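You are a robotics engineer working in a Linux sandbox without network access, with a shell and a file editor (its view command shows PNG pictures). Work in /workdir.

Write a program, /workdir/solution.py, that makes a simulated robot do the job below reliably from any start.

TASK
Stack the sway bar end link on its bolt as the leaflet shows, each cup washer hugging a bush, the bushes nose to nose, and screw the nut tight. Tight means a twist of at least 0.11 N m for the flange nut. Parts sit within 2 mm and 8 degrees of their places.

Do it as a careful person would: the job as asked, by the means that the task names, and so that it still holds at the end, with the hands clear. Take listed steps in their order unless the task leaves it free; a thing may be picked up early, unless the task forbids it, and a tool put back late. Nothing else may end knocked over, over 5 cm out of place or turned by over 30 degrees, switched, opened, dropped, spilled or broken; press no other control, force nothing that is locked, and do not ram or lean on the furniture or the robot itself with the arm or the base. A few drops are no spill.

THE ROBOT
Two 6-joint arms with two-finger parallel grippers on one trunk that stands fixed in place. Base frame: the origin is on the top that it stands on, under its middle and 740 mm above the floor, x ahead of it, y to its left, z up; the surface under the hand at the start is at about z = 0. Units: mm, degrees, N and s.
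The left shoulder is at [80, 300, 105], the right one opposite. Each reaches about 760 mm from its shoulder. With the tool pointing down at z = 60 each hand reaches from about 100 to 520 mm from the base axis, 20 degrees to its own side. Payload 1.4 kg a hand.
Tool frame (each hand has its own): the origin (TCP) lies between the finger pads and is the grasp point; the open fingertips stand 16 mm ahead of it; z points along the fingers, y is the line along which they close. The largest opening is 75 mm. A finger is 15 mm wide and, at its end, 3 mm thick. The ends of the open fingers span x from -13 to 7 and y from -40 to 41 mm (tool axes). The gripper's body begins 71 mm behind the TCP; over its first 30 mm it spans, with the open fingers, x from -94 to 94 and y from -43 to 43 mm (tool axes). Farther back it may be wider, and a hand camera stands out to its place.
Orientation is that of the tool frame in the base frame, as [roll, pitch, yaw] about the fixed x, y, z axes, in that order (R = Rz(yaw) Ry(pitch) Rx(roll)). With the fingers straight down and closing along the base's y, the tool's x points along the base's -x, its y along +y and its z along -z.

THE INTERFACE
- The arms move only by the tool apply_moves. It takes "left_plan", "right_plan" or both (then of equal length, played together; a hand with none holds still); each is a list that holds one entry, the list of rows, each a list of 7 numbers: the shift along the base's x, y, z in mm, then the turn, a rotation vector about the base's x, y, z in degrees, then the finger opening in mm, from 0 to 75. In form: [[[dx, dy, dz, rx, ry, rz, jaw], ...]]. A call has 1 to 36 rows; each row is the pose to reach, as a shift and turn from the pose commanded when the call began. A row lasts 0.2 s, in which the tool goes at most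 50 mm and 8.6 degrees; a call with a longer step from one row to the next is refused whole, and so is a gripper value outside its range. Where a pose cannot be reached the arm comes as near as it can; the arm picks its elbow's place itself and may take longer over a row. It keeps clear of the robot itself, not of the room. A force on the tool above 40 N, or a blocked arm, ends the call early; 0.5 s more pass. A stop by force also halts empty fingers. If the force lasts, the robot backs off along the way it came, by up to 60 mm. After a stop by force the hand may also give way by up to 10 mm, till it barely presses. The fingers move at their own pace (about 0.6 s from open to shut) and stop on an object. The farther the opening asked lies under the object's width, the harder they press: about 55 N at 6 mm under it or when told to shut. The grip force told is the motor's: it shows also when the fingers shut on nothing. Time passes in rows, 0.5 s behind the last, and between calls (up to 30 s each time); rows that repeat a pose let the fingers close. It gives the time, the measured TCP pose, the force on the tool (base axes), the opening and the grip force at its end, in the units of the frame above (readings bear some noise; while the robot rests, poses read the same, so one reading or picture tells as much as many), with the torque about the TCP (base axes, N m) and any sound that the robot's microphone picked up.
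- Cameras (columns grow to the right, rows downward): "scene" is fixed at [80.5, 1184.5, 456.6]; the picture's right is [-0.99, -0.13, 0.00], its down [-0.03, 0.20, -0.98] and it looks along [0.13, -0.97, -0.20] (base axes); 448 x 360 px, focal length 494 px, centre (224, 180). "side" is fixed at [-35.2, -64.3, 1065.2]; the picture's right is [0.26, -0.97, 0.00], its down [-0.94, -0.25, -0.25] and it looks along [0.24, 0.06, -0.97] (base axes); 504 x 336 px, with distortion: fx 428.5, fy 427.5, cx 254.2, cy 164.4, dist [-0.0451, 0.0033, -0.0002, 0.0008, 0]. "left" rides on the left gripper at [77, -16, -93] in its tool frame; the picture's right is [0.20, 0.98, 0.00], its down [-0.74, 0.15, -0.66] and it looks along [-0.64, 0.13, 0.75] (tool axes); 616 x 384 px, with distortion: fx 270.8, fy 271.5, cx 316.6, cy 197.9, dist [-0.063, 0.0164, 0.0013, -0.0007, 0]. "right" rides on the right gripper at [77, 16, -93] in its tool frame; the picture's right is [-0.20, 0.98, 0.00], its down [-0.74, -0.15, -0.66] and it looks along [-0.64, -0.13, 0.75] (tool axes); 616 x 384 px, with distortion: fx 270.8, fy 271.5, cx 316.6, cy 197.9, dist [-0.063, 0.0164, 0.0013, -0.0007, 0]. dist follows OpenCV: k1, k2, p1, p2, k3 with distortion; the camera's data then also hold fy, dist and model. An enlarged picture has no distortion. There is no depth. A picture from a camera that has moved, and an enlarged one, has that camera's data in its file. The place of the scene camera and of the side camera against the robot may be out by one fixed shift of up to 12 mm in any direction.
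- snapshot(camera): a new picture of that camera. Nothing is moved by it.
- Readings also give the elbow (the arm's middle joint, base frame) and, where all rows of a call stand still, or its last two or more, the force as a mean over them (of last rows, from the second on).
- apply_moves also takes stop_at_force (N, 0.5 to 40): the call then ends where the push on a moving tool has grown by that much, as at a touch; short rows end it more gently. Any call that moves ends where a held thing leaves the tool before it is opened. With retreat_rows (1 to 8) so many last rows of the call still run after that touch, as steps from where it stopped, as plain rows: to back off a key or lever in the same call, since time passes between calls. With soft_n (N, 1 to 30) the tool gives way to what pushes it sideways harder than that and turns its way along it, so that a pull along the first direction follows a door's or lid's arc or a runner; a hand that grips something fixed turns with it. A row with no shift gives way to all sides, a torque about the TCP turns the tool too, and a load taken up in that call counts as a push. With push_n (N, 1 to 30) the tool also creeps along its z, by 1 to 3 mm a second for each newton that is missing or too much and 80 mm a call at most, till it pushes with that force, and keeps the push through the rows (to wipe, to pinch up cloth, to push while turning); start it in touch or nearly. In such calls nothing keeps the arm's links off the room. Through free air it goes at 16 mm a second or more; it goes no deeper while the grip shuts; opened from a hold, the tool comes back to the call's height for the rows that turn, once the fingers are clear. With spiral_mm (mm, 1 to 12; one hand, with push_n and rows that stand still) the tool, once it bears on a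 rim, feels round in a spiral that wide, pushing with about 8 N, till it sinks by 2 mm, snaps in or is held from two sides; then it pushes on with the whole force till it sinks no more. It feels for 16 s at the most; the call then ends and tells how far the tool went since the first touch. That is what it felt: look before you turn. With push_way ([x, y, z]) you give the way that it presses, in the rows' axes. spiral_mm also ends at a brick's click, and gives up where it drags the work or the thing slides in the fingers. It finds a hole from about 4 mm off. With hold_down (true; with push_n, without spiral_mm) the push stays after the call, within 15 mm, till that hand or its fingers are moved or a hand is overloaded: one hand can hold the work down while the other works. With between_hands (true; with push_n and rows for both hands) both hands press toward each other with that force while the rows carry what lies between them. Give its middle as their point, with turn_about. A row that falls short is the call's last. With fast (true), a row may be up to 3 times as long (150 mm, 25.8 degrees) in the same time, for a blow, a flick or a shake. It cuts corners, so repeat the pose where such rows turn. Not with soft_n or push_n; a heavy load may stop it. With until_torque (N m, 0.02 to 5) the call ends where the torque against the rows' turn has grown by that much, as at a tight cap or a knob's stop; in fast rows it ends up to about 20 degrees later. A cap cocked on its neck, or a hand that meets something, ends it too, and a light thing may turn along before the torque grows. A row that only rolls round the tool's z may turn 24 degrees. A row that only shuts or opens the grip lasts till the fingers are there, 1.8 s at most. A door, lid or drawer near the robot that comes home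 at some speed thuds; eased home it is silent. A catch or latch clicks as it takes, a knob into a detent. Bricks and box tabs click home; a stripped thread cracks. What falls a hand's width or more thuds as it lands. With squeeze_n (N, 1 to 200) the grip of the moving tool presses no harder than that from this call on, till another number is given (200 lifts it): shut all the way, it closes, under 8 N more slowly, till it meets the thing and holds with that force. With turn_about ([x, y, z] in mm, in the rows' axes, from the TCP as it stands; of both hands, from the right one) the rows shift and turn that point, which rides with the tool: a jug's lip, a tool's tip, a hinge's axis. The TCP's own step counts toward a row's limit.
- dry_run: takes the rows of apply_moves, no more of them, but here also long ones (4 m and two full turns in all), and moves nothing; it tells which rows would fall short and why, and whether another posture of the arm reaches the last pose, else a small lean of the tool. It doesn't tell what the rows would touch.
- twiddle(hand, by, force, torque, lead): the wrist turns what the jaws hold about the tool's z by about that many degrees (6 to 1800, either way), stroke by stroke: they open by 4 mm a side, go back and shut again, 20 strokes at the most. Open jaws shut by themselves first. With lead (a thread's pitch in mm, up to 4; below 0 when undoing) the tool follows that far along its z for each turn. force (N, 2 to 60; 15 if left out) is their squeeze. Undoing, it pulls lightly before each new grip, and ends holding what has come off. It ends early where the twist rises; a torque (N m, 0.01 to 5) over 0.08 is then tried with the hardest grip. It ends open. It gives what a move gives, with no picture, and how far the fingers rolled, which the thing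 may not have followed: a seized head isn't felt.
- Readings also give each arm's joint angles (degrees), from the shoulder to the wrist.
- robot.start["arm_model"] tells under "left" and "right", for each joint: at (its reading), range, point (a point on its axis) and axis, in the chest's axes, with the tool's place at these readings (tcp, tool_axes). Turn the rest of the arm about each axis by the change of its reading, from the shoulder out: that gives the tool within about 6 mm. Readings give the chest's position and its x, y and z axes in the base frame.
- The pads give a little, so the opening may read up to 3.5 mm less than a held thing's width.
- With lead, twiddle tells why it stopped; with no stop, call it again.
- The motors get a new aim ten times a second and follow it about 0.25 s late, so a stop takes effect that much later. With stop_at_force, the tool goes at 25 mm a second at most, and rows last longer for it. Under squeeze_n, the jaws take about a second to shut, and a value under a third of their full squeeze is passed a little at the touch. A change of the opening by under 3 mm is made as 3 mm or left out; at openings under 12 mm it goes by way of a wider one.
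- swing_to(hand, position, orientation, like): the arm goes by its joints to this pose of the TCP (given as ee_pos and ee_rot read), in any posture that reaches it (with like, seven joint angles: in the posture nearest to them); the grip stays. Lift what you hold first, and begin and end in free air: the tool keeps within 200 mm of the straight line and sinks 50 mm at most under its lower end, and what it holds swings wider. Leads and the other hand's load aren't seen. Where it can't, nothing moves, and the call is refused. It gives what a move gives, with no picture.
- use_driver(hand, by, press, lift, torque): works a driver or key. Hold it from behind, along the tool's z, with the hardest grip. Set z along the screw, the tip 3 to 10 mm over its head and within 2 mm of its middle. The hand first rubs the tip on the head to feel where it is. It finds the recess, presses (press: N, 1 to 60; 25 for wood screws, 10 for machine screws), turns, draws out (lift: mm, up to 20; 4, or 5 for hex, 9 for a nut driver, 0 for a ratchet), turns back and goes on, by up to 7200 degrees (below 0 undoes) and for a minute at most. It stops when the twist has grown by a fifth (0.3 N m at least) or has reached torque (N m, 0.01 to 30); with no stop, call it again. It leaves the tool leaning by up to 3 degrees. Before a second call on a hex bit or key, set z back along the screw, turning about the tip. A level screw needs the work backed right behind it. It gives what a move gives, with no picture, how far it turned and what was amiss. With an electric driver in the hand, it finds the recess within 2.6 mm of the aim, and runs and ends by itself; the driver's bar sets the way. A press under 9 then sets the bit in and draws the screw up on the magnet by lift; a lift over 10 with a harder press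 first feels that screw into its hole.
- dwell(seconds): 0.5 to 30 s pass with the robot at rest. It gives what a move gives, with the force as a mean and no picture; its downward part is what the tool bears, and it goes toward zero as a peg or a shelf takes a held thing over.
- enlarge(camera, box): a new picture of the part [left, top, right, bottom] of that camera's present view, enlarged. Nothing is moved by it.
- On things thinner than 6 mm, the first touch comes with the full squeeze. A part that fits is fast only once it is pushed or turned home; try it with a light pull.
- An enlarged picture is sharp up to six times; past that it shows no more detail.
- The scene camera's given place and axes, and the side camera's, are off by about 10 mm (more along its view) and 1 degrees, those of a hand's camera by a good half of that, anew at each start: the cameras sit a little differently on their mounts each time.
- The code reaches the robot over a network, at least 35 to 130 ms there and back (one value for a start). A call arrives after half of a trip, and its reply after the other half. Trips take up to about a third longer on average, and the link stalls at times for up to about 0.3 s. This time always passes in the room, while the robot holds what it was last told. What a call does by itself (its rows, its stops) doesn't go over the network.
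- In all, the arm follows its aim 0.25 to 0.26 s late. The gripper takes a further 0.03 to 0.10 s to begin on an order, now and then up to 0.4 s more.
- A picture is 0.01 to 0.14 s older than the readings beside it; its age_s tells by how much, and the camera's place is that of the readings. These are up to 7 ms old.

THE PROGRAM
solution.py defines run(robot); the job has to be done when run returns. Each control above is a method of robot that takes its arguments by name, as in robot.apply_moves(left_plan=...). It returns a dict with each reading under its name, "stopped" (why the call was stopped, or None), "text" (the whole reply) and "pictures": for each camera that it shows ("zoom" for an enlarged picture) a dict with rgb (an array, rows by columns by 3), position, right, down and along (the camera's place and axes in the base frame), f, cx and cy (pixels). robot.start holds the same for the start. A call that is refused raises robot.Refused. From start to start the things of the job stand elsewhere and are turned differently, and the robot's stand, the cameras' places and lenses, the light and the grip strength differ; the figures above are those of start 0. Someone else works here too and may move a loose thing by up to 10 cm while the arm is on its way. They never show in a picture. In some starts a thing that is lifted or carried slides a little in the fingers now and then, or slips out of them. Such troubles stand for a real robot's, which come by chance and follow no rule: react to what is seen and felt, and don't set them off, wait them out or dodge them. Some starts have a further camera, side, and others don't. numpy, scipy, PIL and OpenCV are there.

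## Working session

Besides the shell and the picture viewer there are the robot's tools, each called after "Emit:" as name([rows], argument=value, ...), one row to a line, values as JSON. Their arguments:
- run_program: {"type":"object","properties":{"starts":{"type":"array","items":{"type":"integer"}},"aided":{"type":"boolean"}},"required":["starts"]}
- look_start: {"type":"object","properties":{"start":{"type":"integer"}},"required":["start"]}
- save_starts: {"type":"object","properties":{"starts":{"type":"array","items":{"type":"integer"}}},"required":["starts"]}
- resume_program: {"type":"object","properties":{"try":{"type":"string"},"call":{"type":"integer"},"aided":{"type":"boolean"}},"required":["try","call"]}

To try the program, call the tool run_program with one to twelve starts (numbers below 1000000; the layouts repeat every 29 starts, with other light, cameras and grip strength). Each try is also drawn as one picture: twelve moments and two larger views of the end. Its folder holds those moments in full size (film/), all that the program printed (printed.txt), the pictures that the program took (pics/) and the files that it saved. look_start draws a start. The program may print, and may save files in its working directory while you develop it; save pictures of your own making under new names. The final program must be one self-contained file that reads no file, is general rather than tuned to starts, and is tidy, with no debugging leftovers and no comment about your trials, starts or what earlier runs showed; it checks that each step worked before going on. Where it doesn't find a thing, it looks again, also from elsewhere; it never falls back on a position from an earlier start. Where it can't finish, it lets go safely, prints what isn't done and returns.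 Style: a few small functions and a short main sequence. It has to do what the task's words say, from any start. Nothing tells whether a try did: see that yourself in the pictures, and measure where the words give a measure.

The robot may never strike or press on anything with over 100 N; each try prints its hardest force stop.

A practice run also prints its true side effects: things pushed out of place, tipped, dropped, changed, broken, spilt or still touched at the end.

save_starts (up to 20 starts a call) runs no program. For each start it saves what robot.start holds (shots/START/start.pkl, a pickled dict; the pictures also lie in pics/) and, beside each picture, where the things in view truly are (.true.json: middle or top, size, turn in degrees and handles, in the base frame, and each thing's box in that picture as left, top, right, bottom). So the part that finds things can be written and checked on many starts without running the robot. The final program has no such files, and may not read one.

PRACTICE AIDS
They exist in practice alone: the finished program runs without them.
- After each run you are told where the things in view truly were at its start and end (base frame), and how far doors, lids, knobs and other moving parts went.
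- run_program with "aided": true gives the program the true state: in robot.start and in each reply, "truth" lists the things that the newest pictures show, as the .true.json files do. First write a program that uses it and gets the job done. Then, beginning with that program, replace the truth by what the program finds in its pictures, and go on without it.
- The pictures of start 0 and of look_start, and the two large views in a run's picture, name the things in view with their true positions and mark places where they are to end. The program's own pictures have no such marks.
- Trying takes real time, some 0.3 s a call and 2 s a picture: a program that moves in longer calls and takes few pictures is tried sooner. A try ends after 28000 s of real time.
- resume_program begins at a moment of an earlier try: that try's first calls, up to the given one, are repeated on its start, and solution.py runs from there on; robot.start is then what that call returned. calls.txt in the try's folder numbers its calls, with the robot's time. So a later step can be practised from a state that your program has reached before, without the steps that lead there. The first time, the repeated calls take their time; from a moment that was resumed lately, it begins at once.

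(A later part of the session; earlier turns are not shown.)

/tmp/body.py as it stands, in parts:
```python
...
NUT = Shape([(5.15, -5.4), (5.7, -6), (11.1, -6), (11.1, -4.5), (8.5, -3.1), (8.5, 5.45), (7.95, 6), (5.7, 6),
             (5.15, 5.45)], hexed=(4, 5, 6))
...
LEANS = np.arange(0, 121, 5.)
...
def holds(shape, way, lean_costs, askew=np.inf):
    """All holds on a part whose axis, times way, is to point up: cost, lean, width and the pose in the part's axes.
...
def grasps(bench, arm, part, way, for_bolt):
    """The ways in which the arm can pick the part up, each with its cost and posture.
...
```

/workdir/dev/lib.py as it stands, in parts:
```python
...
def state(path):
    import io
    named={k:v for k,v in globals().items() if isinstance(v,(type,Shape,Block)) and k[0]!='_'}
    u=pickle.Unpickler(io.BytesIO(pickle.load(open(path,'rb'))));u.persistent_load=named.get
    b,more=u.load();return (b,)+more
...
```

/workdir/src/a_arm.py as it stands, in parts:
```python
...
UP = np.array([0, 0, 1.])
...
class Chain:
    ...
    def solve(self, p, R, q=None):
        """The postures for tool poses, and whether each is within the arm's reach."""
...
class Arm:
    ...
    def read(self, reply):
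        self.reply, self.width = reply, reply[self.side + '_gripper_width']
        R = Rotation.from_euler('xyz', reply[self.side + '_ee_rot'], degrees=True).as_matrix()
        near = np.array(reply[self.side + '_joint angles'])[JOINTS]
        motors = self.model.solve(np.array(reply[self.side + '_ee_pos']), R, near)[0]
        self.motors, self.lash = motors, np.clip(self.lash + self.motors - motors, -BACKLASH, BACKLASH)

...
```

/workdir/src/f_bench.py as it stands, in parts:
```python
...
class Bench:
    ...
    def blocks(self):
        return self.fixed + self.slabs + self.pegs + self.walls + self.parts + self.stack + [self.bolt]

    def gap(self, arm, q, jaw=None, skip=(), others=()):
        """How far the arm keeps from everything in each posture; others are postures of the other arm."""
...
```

```bash
cd /workdir; cat src/c_fit.py src/e_room.py; cat dev/lib.py dev/t_mem.py
```

```text
# ---------------------------------------------------------------- the parts' shapes, and fitting them to pictures

class Shape:
    """A ring-shaped part, from its section as (radius, height) points; the hexed points form a hexagon."""

    def __init__(self, section, hexed=(), sides=48):
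        self.section = section = np.array(section, float)
        self.radius, self.half = section.max(0)
        self.seats = np.sort(section[section[:, 0] < 7, 1])[[0, -1]]
        around = np.arange(sides) * 2 * np.pi / sides
        r = np.repeat(section[:, :1], sides, 1)
        r[list(hexed)] /= np.cos((around + np.pi / 6) % (np.pi / 3) - np.pi / 6)
        corner = np.stack([r * np.cos(around), r * np.sin(around), np.repeat(section[:, 1:], sides, 1)], -1)
        beside, above = np.roll(corner, -1, 1), np.roll(corner, -1, 0)
        face = unit(np.cross(np.roll(beside, -1, 0) - corner, above - beside))
        edges = np.concatenate([np.stack([corner, beside, face, np.roll(face, 1, 0)], 2),
                                np.stack([corner, above, face, np.roll(face, 1, 1)], 2)]).reshape(-1, 4, 3)
        pieces = np.maximum(1, np.round(norm(edges[:, 1] - edges[:, 0], axis=1) / 1.5)).astype(int)
        share = np.concatenate([(np.arange(n) + .5) / n for n in pieces])[:, None]
        edges = np.repeat(edges, pieces, 0)
        self.points = edges[:, 0] * (1 - share) + edges[:, 1] * share
        self.steps = (edges[:, 1] - edges[:, 0]) / np.repeat(pieces, pieces)[:, None]
        self.faces = edges[:, 2:]
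        self.sharp = angle(edges[:, 2], edges[:, 3]) > 28
        solid = cv2.fillPoly(np.zeros((600, 200), np.uint8), [np.round(section * 10 + [0, 300]).astype(np.int32)], 1)
        self.solid = cv2.erode(solid, np.ones((3, 3)))

    def outline(self, view, centre, R):
        """Points on the edges that the view shows, their pixels, and the edges' steps in pixels."""
        sight = unit((view.eye - centre) @ R - self.points)
        front = np.einsum('nkj,nj->nk', self.faces, sight) > 0
        i = np.flatnonzero((front[:, 0] != front[:, 1]) | self.sharp & front[:, 0])
        way = self.points[i, None] + sight[i, None] * np.arange(.7, 30, .9)[:, None]
        rows = np.clip(way[..., 2] * 10 + 300.5, 0, 599).astype(int)
        i = i[~self.solid[rows, np.minimum(np.hypot(way[..., 0], way[..., 1]) * 10 + .5, 199).astype(int)].any(1)]
        points = centre + self.points[i] @ R.T
        pixels = view.project(points)
        return points, pixels, view.project(points + self.steps[i] @ R.T) - pixels

    def depth(self, R):
        """How far the part reaches below its centre."""
        return -(self.points @ R[2]).min()


# Height runs toward a washer's cup, a bush's nose and the nut's hexagon.
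WASHER = Shape([(6, -3), (13.05, -3), (16.65, 3), (14.85, 3), (12.7, -.4), (6, -.4)])
BUSH = Shape([(5.15, -8.3), (6.4, -9.5), (11.4, -9.5), (13.35, -5.3), (13.85, 0), (14, 5.3), (13.05, 6.6),
              (8.1, 6.6), (7.85, 9.5), (6.4, 9.5), (5.15, 8.2)])
TUBE = Shape([(5.45, -21.6), (6.3, -22.5), (8.05, -22.5), (8.05, 22.5), (6.3, 22.5), (5.45, 21.6)])
NUT = Shape([(5.15, -5.4), (5.7, -6), (11.1, -6), (11.1, -4.5), (8.5, -3.1), (8.5, 5.45), (7.95, 6), (5.7, 6),
             (5.15, 5.45)], hexed=(4, 5, 6))
KINDS = {'washer': WASHER, 'blue bush': BUSH, 'yellow bush': BUSH, 'tube': TUBE, 'nut': NUT}
METAL = ('tube', 'nut')
COARSE, FINE = (1.4, 1., .8, .6, .5, .4, .3, .3, .3), (.6, .4, .3, .3)


def edge_field(view):
    """At half size: how clear an edge each pixel lies on, and its doubled direction."""
    if not hasattr(view, 'field'):
        colours = cv2.resize(view.colours, None, fx=.5, fy=.5, interpolation=cv2.INTER_AREA)
        x, y = cv2.Sobel(colours, -1, 1, 0, scale=.25), cv2.Sobel(colours, -1, 0, 1, scale=.25)
        power = (x * x + y * y).sum(2)
        view.grain = max(.02, 1.8 * np.sqrt(np.median(power)))
        field = np.dstack([(x * x - y * y).sum(2), 2 * (x * y).sum(2)]) / (power + 2 * view.grain ** 2)[..., None]
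        view.field = cv2.GaussianBlur(field.astype(np.float32), (0, 0), 1)
    return view.field


def slide(view, shape, centre, R, span):
    """Shift the shape across the view, by up to span, to where its outline matches best."""
    _, pixels, steps = shape.outline(view, centre, R)
    length, (x, y) = norm(steps, axis=1) / view.scale(centre), unit(steps).T
    cells = np.round(pixels / 2 - .25).astype(int)
    low, size, span = cells.min(0), np.ptp(cells, axis=0) + 1, int(span * view.scale(centre) / 2)
    if size.max() > 500:
        return 0, centre, R
    stamp = np.zeros((size[1], size[0], 2), np.float32)
    np.add.at(stamp, tuple((cells - low).T[::-1]), length[:, None] * np.c_[y * y - x * x, -2 * x * y])
    field = cv2.warpAffine(edge_field(view), np.c_[np.eye(2), span - low], tuple(size + 2 * span))
    _, match, _, at = cv2.minMaxLoc(cv2.matchTemplate(field, stamp, cv2.TM_CCORR))
    ray = view.ray(view.project(centre) + 2 * (np.array(at) - span))
    return match / np.sqrt(length.sum()), view.eye + ray * norm(centre - view.eye), R


def nearest_edges(view, pixels, across, reach):
    """How far across the outline the picture's edges lie, and how clear they are (0 to 1)."""
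    edge_field(view)
    offsets = np.arange(-np.ceil(reach * 2) - 2, np.ceil(reach * 2) + 2.1, .5)
    along = (across[:, ::-1] * [1, -1])[:, None, None] * np.linspace(-3, 3, 4)[:, None]
    colours = sample(view.colours, (pixels[:, None] + offsets[:, None] * across[:, None])[:, :, None] + along).mean(2)
    rise, offsets = norm(colours[:, 4:] - colours[:, :-4], axis=2), offsets[2:-2]
    peaks = (rise[:, 1:-1] >= rise[:, 2:]) & (rise[:, 1:-1] > rise[:, :-2])
    k, i = (peaks * np.sqrt(rise[:, 1:-1]) * np.exp(-.5 * (offsets[1:-1] / reach) ** 2)).argmax(1), np.arange(len(rise))
    before, top, after = rise[i, k], rise[i, k + 1], rise[i, k + 2]
    fine = .25 * np.clip((before - after) / np.minimum(before - 2 * top + after, -1e-6), -1, 1)
    return offsets[k + 1] + fine, peaks[i, k] * top ** 2 / (top ** 2 + view.grain ** 2)


def refine(view, shape, centre, R, reaches=COARSE, stiff=(0, .03), hidden=None):
    """Pull the shape onto the picture's edges; stiff holds back its distance and its turn.

    Returns a score, the share of its outline that was found, and its pose.
    """
    start, start_R, scale, ray = centre, R, view.scale(centre), unit(centre - view.eye)
    spring = np.diag(np.repeat([.1, stiff[1]], 3) ** 2)
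    spring[:3, :3] += np.outer(ray, ray) * stiff[0] ** 2
    for reach in np.maximum(1.2, np.array(reaches) * scale):
        points, pixels, steps = shape.outline(view, centre, R)
        shown = view.inside(pixels)
        if hidden:
            shown &= sight_gap(view.eye, points, *hidden) > 0
        if shown.sum() < 25:
            return -np.inf, 0, centre, R
        points, pixels, steps = points[shown], pixels[shown], steps[shown]
        across, length = unit(steps[:, ::-1] * [1, -1]), norm(steps, axis=1) / scale
        offsets, clear = nearest_edges(view, pixels, across, reach)
        axes = np.broadcast_to(np.eye(3)[:, None], (3, len(points), 3))
        moves = np.concatenate([axes, np.radians(np.cross(axes, points - centre))])
        J = ((view.project(points + .01 * moves) - pixels) * across).sum(2) * 100 / scale
        weighted = J * length * clear / (1 + (2 * offsets / reach) ** 2)
        step = np.linalg.solve(weighted @ J.T + spring,
                               weighted @ offsets / scale + spring @ np.r_[start - centre, turn_of(start_R @ R.T)])
        centre, R = centre + step[:3], turn(step[3:]) @ R
    found = length * clear * np.exp(-1.1 * (offsets / reach) ** 2)
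    shares = linalg.eigvalsh(across.T * found @ across, across.T * length @ across + np.eye(2))
    share = np.sqrt(abs(shares.prod()))
    return (share - .3) * length.sum(), share, centre, R


def sight_gap(eye, points, balls, radii):
    """By how much the lines of sight from the eye to the points miss the balls."""
    ray, balls = (points - eye)[..., None, :], balls - eye[..., None, :]
    share = np.clip((balls * ray).sum(-1) / (ray * ray).sum(-1), 0, 1)
    return (norm(balls - share[..., None] * ray, axis=-1) - radii).min(-1)


def climb(view, shape, best):
    """Tip a slid shape this way and that while it matches better."""
    for size in (10, 5):
        for _ in range(3):
            tips = np.vstack([np.eye(3), -np.eye(3)]) if shape is NUT else [[1, 0, 0], [0, 1, 0], [-1, 0, 0], [0, -1, 0]]
            better = max((slide(view, shape, best[1], best[2] @ tip, 3) for tip in turn(size * np.array(tips))), key=first)
            if better[0] <= best[0]:
                break
            best = better
    return best


def first(items):
    return items[0]


def attitudes(shape):
    """The ways in which a part may stand, lean or lie."""
    rings = {WASHER: ((20, 5), (160, 5)), BUSH: ((28, 7), (86, 16), (152, 7)), TUBE: ((90, 24), (75, 20)),
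             NUT: ((22, 6), (42, 9), (75, 12), (105, 12), (150, 7))}[shape]
    return [turn([0, 0, 360 * k / n]) @ turn([0, tilt, 0]) @ turn([0, 0, spin])
            for tilt, n in ((0, 1), (180, 1)) + rings for k in range(n) for spin in ((0, 20, 40) if shape is NUT else (0,))]


def tints(colours):
    """How far colours are past the limits for blue and for golden."""
    return -colours[..., 2] - .15, colours[..., 2] - .8 * colours[..., 1] - .17


def coloured_as(view, kind, points, darkest=-np.inf):
    """The share of the points that have the colour of this kind of part; metal is grey and no darker than given."""
    colours = sample(view.colours, view.project(points))
    blue, golden = tints(colours)
    grey = (np.abs(colours[:, 2]) < .15) & (colours[:, 0] > darkest)
    return np.mean(blue > 0 if kind == 'blue bush' else grey if kind in METAL else golden > 0)


class Part:
    """A part in a pose; score and share tell how much of its outline a picture showed there."""

    def __init__(self, kind, centre, R, score=0, share=1):
        self.kind, self.shape, self.centre, self.R, self.score, self.share = kind, KINDS[kind], centre, R, score, share

    def gap(self, points):
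        radius = self.shape.radius
        return Block(self.centre, self.R, [radius, radius, self.shape.half], radius).gap(points)

    def end(self, way):
        """The middle of the end that is the lower one if the axis, times way, points up."""
        return self.centre - way * self.shape.half * self.R[:, 2]

    def body(self):
        return self.centre + .9 * self.shape.points[norm(self.shape.points[:, :2], axis=1) > 7.5] @ self.R.T


def recognise(view, spot, kinds, span, support, hidden=None):
    """The part that shows best near the spot, or None. support tells between which heights a part may rest.

    Metal mirrors what is around it, so a clear outline makes up for much of its colour.
    """
    def rested(centre, R, shape):
        ray, height = centre - view.eye, np.clip(centre[2] - shape.depth(R), *support(centre, shape)) + shape.depth(R)
        return view.eye + ray * (height - view.eye[2]) / ray[2]

    fits = []
    for kind in kinds:
        shape = KINDS[kind]
        if coloured_as(view, kind, spot + np.mgrid[-span:span:15j, -span:span:15j, 0:1].reshape(3, -1).T) < .02:
            continue
        tries = [slide(view, shape, rested(spot, R, shape), R, span) for R in attitudes(shape)]
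        tries.sort(key=lambda fit: -fit[0] * (1.15 if abs(fit[2][2, 2]) > .99 else 1))
        for match, centre, R in tries[:4]:
            if abs(R[2, 2]) < .99:
                match, centre, R = climb(view, shape, (match, centre, R))
            centre, R = refine(view, shape, rested(centre, R, shape), R, hidden=hidden)[2:]
            score, share, centre, R = refine(view, shape, rested(centre, R, shape), R, FINE, (5, .03), hidden)
            part = Part(kind, centre, R, score, share)
            colour = coloured_as(view, kind, part.body(), -.3 if abs(R[2, 2]) < .7 else -.8)
            if share > .42 and colour > .55 or kind in METAL and share > .6 and colour > .15:
                fits.append((score * min(1, span / norm(centre - spot)) ** .5, part))
    return max(fits, key=first)[1] if fits else None


def bolt_aside(view, tip, bare):
    """How far the bolt stands beside the expected tip, by the upright edges of its bare length, and that direction."""
    across = unit(np.cross(tip - view.eye, UP))
    aside, down = np.arange(-140, 141) / 10, np.arange(3, min(bare - 1.5, 36), .25)
    pixels = view.project(tip + aside[:, None, None] * across - down[:, None] * UP)
    if view.inside(pixels).all(0).sum() < 12:
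        raise Trouble('the bolt is out of sight')
    strip = sample(view.colours, pixels)[:, view.inside(pixels).all(0)]
    sideways, upward = [norm(ndimage.gaussian_filter(strip, (1, 3.5, 0), order), axis=2) for order in ((1, 0, 0), (0, 1, 0))]
    upright = np.median(np.maximum(0, sideways - .8 * upward), 1)
    out = np.abs(np.arange(-60, 61)) / 10 - 4.75
    stamp = np.exp(-.5 * (out / .3) ** 2) + .25 * (out < 0) - .4 * (out > .55)
    match, aside = np.correlate(upright / (upright + .005), stamp, 'valid'), aside[60:-60]
    return aside[np.argmax(match - .03 * aside ** 2)], across


# ---------------------------------------------------------------- what stands on the table

def past(a, b):
    """The distance from a corner's region, given those from its two sides; negative inside."""
    return np.hypot(np.maximum(a, 0), np.maximum(b, 0)) + np.minimum(np.maximum(a, b), 0)


class Block:
    """A box whose upright edges are rounded."""

    def __init__(self, centre, R, half, rounding=0):
        self.centre, self.R, self.half, self.rounding = np.array(centre, float), R, np.array(half, float), rounding

    def gap(self, points):
        out = np.abs((points - self.centre) @ self.R) - self.half
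        return past(past(out[..., 0] + self.rounding, out[..., 1] + self.rounding) - self.rounding, out[..., 2])


def post(foot, radius, top):
    return Block([foot[0], foot[1], 0], np.eye(3), [radius, radius, top], radius)


def find_leaflet(spots):
    """The slab under the sloping plane that most spots lie on."""
    spots = spots[(spots[:, 2] > 40) & (spots[:, 2] < 300) & (norm(spots, axis=1) < 1100)]
    a, b, c = np.random.default_rng(0).choice(spots, (3, 100))
    normals = unit(np.cross(b - a, c - a) + 1e-6)
    spots = spots[max(np.abs(normals @ spots.T - (normals * a).sum(1)[:, None]) < 4, key=np.sum)]
    normal = np.linalg.svd(spots - spots.mean(0), full_matrices=False)[2][2]
    normal *= np.sign(normal[2])
    level = unit(np.cross(UP, normal))
    R = np.c_[level, np.cross(normal, level), normal]
    centre = R @ np.percentile(spots @ R, [.3, 99.7], axis=0).mean(0) - 15 * normal
    return Block(centre + R[:, 1] * (120 - centre[2]) / R[2, 1], R, [225, 165, 18])


GRID = np.dstack(np.mgrid[70:600:2, -680:680:2, 0:1].astype(float)[..., 0])


def table_map(views, height):
    """What most views show on a level plane: three colours, how corner-like and how hole-like each place is."""
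    layers, points = np.full((len(views),) + GRID.shape[:2] + (5,), np.nan, np.float16), GRID + height * UP
    for layer, view in zip(layers, views):
        pixels = view.project(points)
        shown = view.inside(pixels) & (unit(view.eye - points)[..., 2] > .55) & (sample(view.arm.mask, pixels) == 0)
        colours = sample(view.colours, pixels)
        x, y = np.gradient(colours[..., 0])
        xx, xy, yy = [cv2.GaussianBlur(v, (0, 0), 3) for v in (x * x, x * y, y * y)]
        corner = 8 * np.sqrt(np.maximum(xx + yy - np.hypot(xx - yy, 2 * xy), 0))
        soft = cv2.GaussianBlur(colours[..., 0], (0, 0), 1.7)
        xx, xy, yy = [cv2.Sobel(soft, -1, *order, scale=2.5) for order in ((2, 0), (1, 1), (0, 2))]
        layer[shown] = np.dstack([colours, corner, xx + yy - np.hypot(xx - yy, 2 * xy)])[shown]
    layers.sort(0)
    count = np.isfinite(layers[..., :1]).sum(0, keepdims=True)
    middle = np.take_along_axis(layers, np.vstack([count, np.maximum(count - 1, 0)]) // 2, 0)
    return np.where(count > 1, middle, 0).mean(0, np.float32)


def balance(arm, views):
    """Learn where the open fingers hide the view, and the table's colour in this camera."""
    grey = np.percentile([view.colours[..., 0] for view in views], 70, axis=0)
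    arm.mask = cv2.dilate((grey < np.median(grey) - .3).astype(np.uint8), np.ones((9, 9)))
    table = table_map(views, 0)[:170, :, :3]
    tint = np.median(table[np.any(table != 0, axis=2)], 0)
    arm.tint = arm.tint + tint
    for view in views:
        view.colours -= tint


def find_slab(likeness, size, top):
    """The rectangle of this size that a map of likeness shows best, or None. It is wiped off the map."""
    around, fits = np.dstack(np.mgrid[-116:117:2, -116:117:2, 0:1].astype(float)[..., 0]), []
    for R in turn(np.arange(0, 180, 2.)[:, None] * UP):
        out = (np.abs(around @ R)[..., :2] - np.array(size) / 2).max(2)
        stamp = np.clip(-out, -1, 1) * (out < 8) * np.where(out > -8, 2.5, 1)
        _, match, _, at = cv2.minMaxLoc(cv2.filter2D(likeness, -1, stamp.astype(np.float32)))
        fits.append((match, GRID[at[::-1]], R))
    match, centre, R = max(fits, key=first)
    slab = Block(centre, R, [size[0] / 2, size[1] / 2, top])
    likeness[slab.gap(GRID) < 0] = 0
    return slab if match > size[0] * size[1] / 12 else None


def peaks(cue, least):
    rows, columns = np.nonzero((cue == ndimage.maximum_filter(cue, 11)) & (cue > least))
    order = np.argsort(-cue[rows, columns])
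    return list(zip(rows[order], columns[order]))


import glob,pickle,os,sys
os.environ['OMP_NUM_THREADS']='1'
def source(*names):
    return ''.join(open(f).read() for f in sorted(glob.glob('/workdir/src/[a-w]_*.py')))
exec(compile(source(),'src','exec'))
cv2.setNumThreads(1)
np.set_printoptions(precision=2,suppress=True,linewidth=220)
def note(*a): print(*[round(float(x),2) if isinstance(x,(float,np.floating)) else x for x in a])
def sheet(ims,cols):
    ims=list(ims);h=max(i.shape[0] for i in ims);w=max(i.shape[1] for i in ims);ims=[np.pad(i,((0,h-i.shape[0]),(0,w-i.shape[1]),(0,0))) for i in ims]
    while len(ims)%cols: ims.append(ims[0]*0)
    cv2.imwrite('/workdir/dev/m.png',np.vstack([np.hstack(ims[i:i+cols]) for i in range(0,len(ims),cols)])[:,:,::-1])
def draw(v,items,k=1):
    im=cv2.resize(v.rgb,None,fx=k,fy=k,interpolation=cv2.INTER_CUBIC)
    for S,c,R in items:
        for u in S.outline(v,c,R)[1]: cv2.circle(im,tuple(np.round(((u+.5)*k-.5)*16).astype(int)),12,(255,0,0),-1,cv2.LINE_AA,4)
    return im
def crop(v,S,c,R,n=300,mm=55,text=''):
    k=n/mm/v.scale(c);u=(v.project(c)*k).astype(int);im=np.pad(draw(v,[(S,c,R)] if S else [],k),((n,n),(n,n),(0,0)));u=np.clip(u,0,v.size*k).astype(int)+n//2;im=im[u[1]:u[1]+n,u[0]:u[0]+n].copy()
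    cv2.putText(im,text,(2,12),0,.45,(0,255,0));return im
def load_calls(d):
    out=[];f=open(d+'/calls.pkl','rb')
    try:
        while 1: out.append(pickle.load(f))
    except EOFError: pass
    return out
def picture_of(d,i,calls):
    (k,p),=calls[i][2]['pictures'].items();f=glob.glob(f'{d}/pics/{i+2:03d}_{k}.png') or glob.glob(f'{d}/pics/{i+1:03d}_{k}.png')
    return dict(p,rgb=cv2.imread(f[0])[:,:,::-1].copy())
class Replay:
    class Refused(Exception): pass
    def __init__(s,d):
        s.d=d;s.start=pickle.load(open(d+'/start.pkl','rb'));s.calls=load_calls(d);s.i=0
        s.files=[f for f in sorted(glob.glob(d+'/pics/*.png'),key=lambda f:int(os.path.basename(f).split('_')[0])) if not os.path.basename(f).startswith('000')];s.k=0
    def __getattr__(s,name):
        def call(**kw):
            n,k,r=s.calls[s.i];s.i+=1
            if n!=name: raise StopIteration(f'replay {s.i}: {n} != {name}')
            if r['pictures']:
                r=dict(r,pictures={a:dict(p,rgb=cv2.imread(s.files[s.k])[:,:,::-1].copy()) for a,p in r['pictures'].items()});s.k+=1
            return r
        return call
def kept(run,*tags):
    out=[]
    for d in sorted(glob.glob(f'/workdir/runs/{run}')):
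        if not os.path.exists(d+'/kept.pkl'): continue
        f=open(d+'/kept.pkl','rb')
        while 1:
            try: k=pickle.load(f)
            except EOFError: break
            if tags and k['tag'] not in tags: continue
            k['run']=os.path.basename(d);k['s']=int(d.split('start')[1].split('_')[0]);out.append(k)
    return out
def view_of(k):
    K=k['K'];v=View(dict(f=K[0,0],fy=K[1,1],cx=K[0,2]+.5,cy=K[1,2]+.5,rgb=cv2.imdecode(k['png'],1),position=k['eye'],right=k['R'][:,0],down=k['R'][:,1],along=k['R'][:,2]));v.colours-=k['tint'];return v
def show(k,n=250,mm=70):
    v=view_of(k);p=k['part'];t=f"{k['s']}:{k['call']} {k['tag']}"
    return crop(v,KINDS[p[0]],p[1],p[2],n,mm,t+f' {p[0][:4]} {p[3]:.2f}') if p else crop(v,None,k.get('spot',k.get('tip')),0,n,mm,t)
def state(path):
    import io
    named={k:v for k,v in globals().items() if isinstance(v,(type,Shape,Block)) and k[0]!='_'}
    u=pickle.Unpickler(io.BytesIO(pickle.load(open(path,'rb'))));u.persistent_load=named.get
    b,more=u.load();return (b,)+more
def keep(*a,**k): pass
exec(open('/workdir/dev/lib.py').read())
import resource,time
def rss(t): print(t, resource.getrusage(resource.RUSAGE_SELF).ru_maxrss//1024,'MB', round(time.process_time(),1))
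rss('import')
b=Bench(Replay(sys.argv[1]))
for n in ('calibrate','find_leaflet','balance','table_map','find_slab'):
    def wrap(n=n,f=globals()[n]):
        def g(*a):
            r=f(*a); rss(n); return r
        return g
    globals()[n]=wrap()
try: b.survey(0)
except (IndexError,StopIteration) as e: print('end',repr(e))
rss('end')
```

```bash
cd /workdir; ls runs/030_start70; cat runs/030_start70/printed.txt; tail -60 runs/030_start70/log.txt | cut -c1-220
```

```text
calls.pkl
calls.txt
film
film.png
kept.pkl
log.txt
pics
printed.txt
solution.py
start.pkl
state_0.pkl
state_1.pkl
state_2.pkl
state_3.pkl
state_4.pkl
state_5.pkl
state_6.pkl
state_7.pkl
state_8.pkl
state_9.pkl
state_trouble1086.pkl
state_trouble1186.pkl
state_trouble1281.pkl
state_trouble1370.pkl
state_trouble224.pkl
state_trouble522.pkl
state_trouble694.pkl
state_trouble821.pkl
state_trouble990.pkl
Attempt 1: the washer slipped in the fingers.
Attempt 1: the washer slipped in the fingers.
Attempt 2: the washer could not be lined up with the bolt.
Attempt 3: the washer is not where it was.
Attempt 1: no nut lies where a hand can take it.
Attempt 2: no nut lies where a hand can take it.
Attempt 3: no nut lies where a hand can take it.
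Attempt 4: no nut lies where a hand can take it.
Attempt 5: no nut lies where a hand can take it.
Not done. Still to fit: nut
[1269 174] travel right [ 34. -31.  90.  77.  70. -25.] 0
[1271 178] map [301.36 170.85 188.  ] [array([300., 154.,   0.]), array([216., -28.,   0.]), array([192., 382.,   0.])] 0 23
[1271 178] look [280. 128.   8.] right 1.01
[1272 178] travel right [51.56 16.16 90.97 40.29 64.69 -0.34] 0
[1274 179] find None
[1274 179] look [320. 130.   8.] right 0.16
[1275 180] find None
[1275 180] look [276. 214.   8.] left 0.8
[1276 180] travel left [-11.04  -7.99 123.38  53.88  78.2  -24.9 ] 0
[1278 181] find None
[1278 181] look [322. 212.   8.] left 0.17
[1279 182] find None
[1279 182] look [276. 176.  18.] left 0.14
[1280 182] find None
[1280 183] look [392. 436.   8.] left 0.33
[1281 183] find nut [391.94 437.02   5.67] [-0. -0.  1.] 0.71
[1281 184] TROUBLE no nut lies where a hand can take it
[1281 184] checkpoint trouble1281 1281
[1284 184] travel right [  5. -25.  95.  80.  90.   0.] 0
[1286 184] travel left [ 42. -23.  85.  71.  80.  90.] 1
[1290 184] travel left [ 32. -28. 100.  66.  75. 110.] 0
[1293 185] travel left [ 27.  -8.  90.  61.  45. 110.] 0
[1296 185] travel left [ -3. -33. 100.  78.  75. 110.] 0
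[1299 185] travel left [ 52. -23. 110.  21. 135. -50.] 0
[1302 185] travel left [ 17. -33. 100.  76. 120. -65.] 0
[1305 185] travel left [  22.  -38.  105.   76.  135. -100.] 0
[1308 185] travel left [  32.  -18.   95.   66.  135. -110.] 0
[1311 185] travel left [  22.   17.   35.   61.   50. -110.] 0
[1314 185] travel left [ 12. -28. 110.  26.  40. -90.] 0
[1317 185] travel left [ -3. -33. 105.  56.  65. -25.] 0
[1320 185] travel left [ 37. -33.  90.  76.  70. -25.] 0
[1323 185] travel left [  5. -25.  95.  80.  90.   0.] 0
[1325 185] travel right [ 42. -23.  85.  71.  80.  90.] 0
[1328 185] travel right [ 32. -28. 100.  66.  75. 110.] 0
[1331 185] travel right [ 27.  -8.  90.  61.  45. 110.] 0
[1334 185] travel right [ -3. -33. 100.  78.  75. 110.] 0
[1337 185] travel right [ 52. -23. 110.  21. 135. -50.] 0
[1340 185] travel right [ 17. -33. 100.  76. 120. -65.] 0
[1343 185] travel right [  22.  -38.  105.   76.  135. -100.] 0
[1346 185] travel right [  32.  -18.   95.   66.  135. -110.] 0
[1349 185] travel right [  22.   17.   35.   61.   50. -110.] 0
[1352 185] travel right [ 12. -28. 110.  26.  40. -90.] 0
[1355 185] travel right [ -3. -33. 105.  56.  65. -25.] 0
[1358 185] travel right [ 37. -33.  90.  76.  70. -25.] 0
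[1360 190] map [301.36 170.85 188.  ] [array([300., 154.,   0.]), array([216., -28.,   0.]), array([192., 382.,   0.])] 0 23
[1360 190] look [320. 130.   8.] right 1.06
[1361 190] travel right [ 72.62  21.29  88.67  62.11  90.24 -74.58] 0
[1363 191] find None
[1363 191] look [276. 128.   8.] right 0.07
[1364 191] find None
[1364 192] look [278. 212.   8.] left 0.72
[1365 192] travel left [ -0.95  -6.67 116.75  65.6   99.63   5.45] 0
[1367 192] find None
[1367 192] look [390. 438.   8.] left 0.66
[1368 192] travel left [ -3.     8.15 103.54  49.68 107.94   2.59] 0
[1370 193] find nut [391.16 437.12   5.65] [-0.   -0.01  1.  ] 0.75
[1370 194] TROUBLE no nut lies where a hand can take it
[1370 194] checkpoint trouble1370 1370
[1373 194] travel left [  5. -25.  95.  80.  90.   0.] 0
[1375 194] travel right [  5. -25.  95.  80.  90.   0.] 0
```

```bash
cd /workdir; cat > dev/t_70.py <<'E'
exec(open('/workdir/dev/lib.py').read())
b,=state('runs/030_start70/state_trouble1281.pkl')
print([ (w.centre,w.half) for w in b.walls]); print('leaflet',b.leaflet.centre,b.leaflet.R); print([(p.kind,p.centre,p.share) for p in b.parts])
print([ (x.centre,x.half) for x in b.fixed])
arm=b.arms[0]; part=b.parts[0]
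print(arm.chain.points[0])
for fb,way in ((True,1),(False,1),(False,-1)):
    print(fb,way,len(list(grasps(b,arm,part,way,fb))))
cost,k,width,p,R=holds(NUT,1,np.abs(LEANS-25)/20,1)
us=(part.R@R)[:,2,2]<-.5
cost,k,width,p,R=[v[us] for v in (cost,k,width,p,R)]
at,turned=part.centre+p@part.R.T,part.R@R
qs,reached=arm.chain.solve(np.array([at,at-15*turned[...,2],at-40*turned[...,2],at+40*UP]),turned)
ok=reached.all(0); print(ok.sum(),len(ok))
for blk in b.blocks():
    balls,radii=arm.balls(qs[:,ok],31)
    g=(blk.gap(balls)-radii).min((0,2))
    print(type(blk).__name__,blk.centre,g.max().round(1),(g>-2).sum())
E
python dev/t_70.py; grep -n "map\|nut" runs/030_start70/log.txt | head -30 | cut -c1-200
```

```text
[(array([    0., -1450.,     0.]), array([2000., 1000., 2000.])), (array([   0., 1450.,    0.]), array([2000., 1000., 2000.]))]
leaflet [575.62 222.61 120.  ] [[ 0.03  0.51 -0.86]
 [-1.    0.02 -0.03]
 [ 0.    0.86  0.51]]
[('nut', array([391.94, 437.02,   5.67]), np.float64(0.707899261690466))]
[(array([   0.,    0., -500.]), array([2000., 2000.,  500.])), (array([0., 0., 0.]), array([  35.,   35., 1000.])), (array([ 60., 300.,   0.]), array([45., 45., 70.])), (array([  60., -300.,    0.]), array([45., 45., 70.])), (array([575.62, 222.61, 120.  ]), array([225., 165.,  18.])), (array([300., 154.,   0.]), array([23., 23., 46.])), (array([218.67, 388.74,   0.  ]), array([ 8.,  8., 30.])), (array([217.66, 447.75,   0.  ]), array([ 8.,  8., 30.])), (array([160.92, 387.48,   0.  ]), array([ 8.,  8., 30.])), (array([160.52, 446.73,   0.  ]), array([ 8.,  8., 30.]))]
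[ 60.35 298.42  65.55]
True 1 0
False 1 0
False -1 0
486 900
Block [   0.    0. -500.] 7.6 420
Block [0. 0. 0.] 262.2 486
Block [ 60. 300.   0.] 46.4 486
Block [  60. -300.    0.] 546.0 486
Block [575.62 222.61 120.  ] 77.4 486
Block [300. 154.   0.] 223.8 486
Block [218.67 388.74   0.  ] 140.6 474
Block [217.66 447.75   0.  ] 143.6 472
Block [160.92 387.48   0.  ] 125.0 486
Block [160.52 446.73   0.  ] 159.5 486
Block [300. 154.   0.] 215.5 486
Block [216. -28.   0.] 265.0 486
Block [192. 382.   0.] 107.1 453
Block [190.83 -15.73   0.  ] 334.1 486
Block [241.17 -40.27   0.  ] 371.7 486
Block [242.3   25.93   0.  ] 315.8 486
Block [189.7  -81.93   0.  ] 394.1 486
Block [164.02 382.98   0.  ] 133.3 486
Block [219.98 381.02   0.  ] 147.6 479
Block [194.09 441.96   0.  ] 168.8 484
Block [189.91 322.04   0.  ] 131.6 486
Block [    0. -1450.     0.] 734.1 486
Block [   0. 1450.    0.] 2.5 4
Part [391.94 437.02   5.67] 4.5 486
Part [301.33 169.78  47.  ] 227.9 486
Part [300.89 170.04  56.1 ] 224.9 486
Part [301.23 170.3   75.1 ] 219.0 486
Part [301.16 170.3   84.2 ] 215.7 486
Part [301.2  170.37 109.7 ] 215.7 486
Part [301.28 170.27 135.2 ] 206.7 486
Part [301.33 170.3  144.3 ] 208.5 486
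Part [301.28 170.37 163.3 ] 208.4 486
Part [301.36 170.85 172.4 ] 205.8 486
Block [300. 154.   0.] 224.5 486
4:[62 15] map [300. 154. 188.] [array([300., 154.,   0.]), array([216., -28.,   0.]), array([194., 388.,   0.])] 8 39
54:[108 33] find nut [390.95 437.18   6.01] [ 0.   -0.01  1.  ] 0.73
176:[311 54] map [301.23 170.3  188.  ] [array([300., 154.,   0.]), array([216., -26.,   0.]), array([192., 386.,   0.])] 6 33
208:[342 65] find nut [391.12 436.43   6.  ] [ 0.   -0.01  1.  ] 0.75
376:[607 99] map [301.28 170.37 188.  ] [array([300., 154.,   0.]), array([216., -26.,   0.]), array([190., 384.,   0.])] 1 25
397:[633 105] find nut [390.95 436.76   5.3 ] [ 0.   -0.01  1.  ] 0.72
481:[787 120] map [301.4  170.85 188.  ] [array([300., 154.,   0.]), array([216., -28.,   0.]), array([192., 384.,   0.])] 1 27
503:[807 125] find nut [389.67 437.46   4.3 ] [-0.01 -0.01  1.  ] 0.64
542:[905 134] map [301.4  170.85 188.  ] [array([300., 154.,   0.]), array([216., -28.,   0.]), array([192., 382.,   0.])] 1 31
561:[923 140] find nut [391.27 437.42   5.64] [-0.01 -0.01  1.  ] 0.7
609:[990 152] TROUBLE no nut lies where a hand can take it
638:[1071 158] map [301.36 170.85 188.  ] [array([300., 154.,   0.]), array([216., -26.,   0.]), array([192., 384.,   0.])] 0 26
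650:[1086 161] find nut [390.57 437.09   5.3 ] [-0.   -0.01  1.  ] 0.72
651:[1086 162] TROUBLE no nut lies where a hand can take it
681:[1170 168] map [301.36 170.85 188.  ] [array([300., 154.,   0.]), array([216., -28.,   0.]), array([190., 384.,   0.])] 0 26
693:[1186 172] find nut [388.3  437.38   4.98] [-0.   -0.03  1.  ] 0.61
694:[1186 173] TROUBLE no nut lies where a hand can take it
724:[1271 178] map [301.36 170.85 188.  ] [array([300., 154.,   0.]), array([216., -28.,   0.]), array([192., 382.,   0.])] 0 23
738:[1281 183] find nut [391.94 437.02   5.67] [-0. -0.  1.] 0.71
739:[1281 184] TROUBLE no nut lies where a hand can take it
767:[1360 190] map [301.36 170.85 188.  ] [array([300., 154.,   0.]), array([216., -28.,   0.]), array([192., 382.,   0.])] 0 23
778:[1370 193] find nut [391.16 437.12   5.65] [-0.   -0.01  1.  ] 0.75
779:[1370 194] TROUBLE no nut lies where a hand can take it
```

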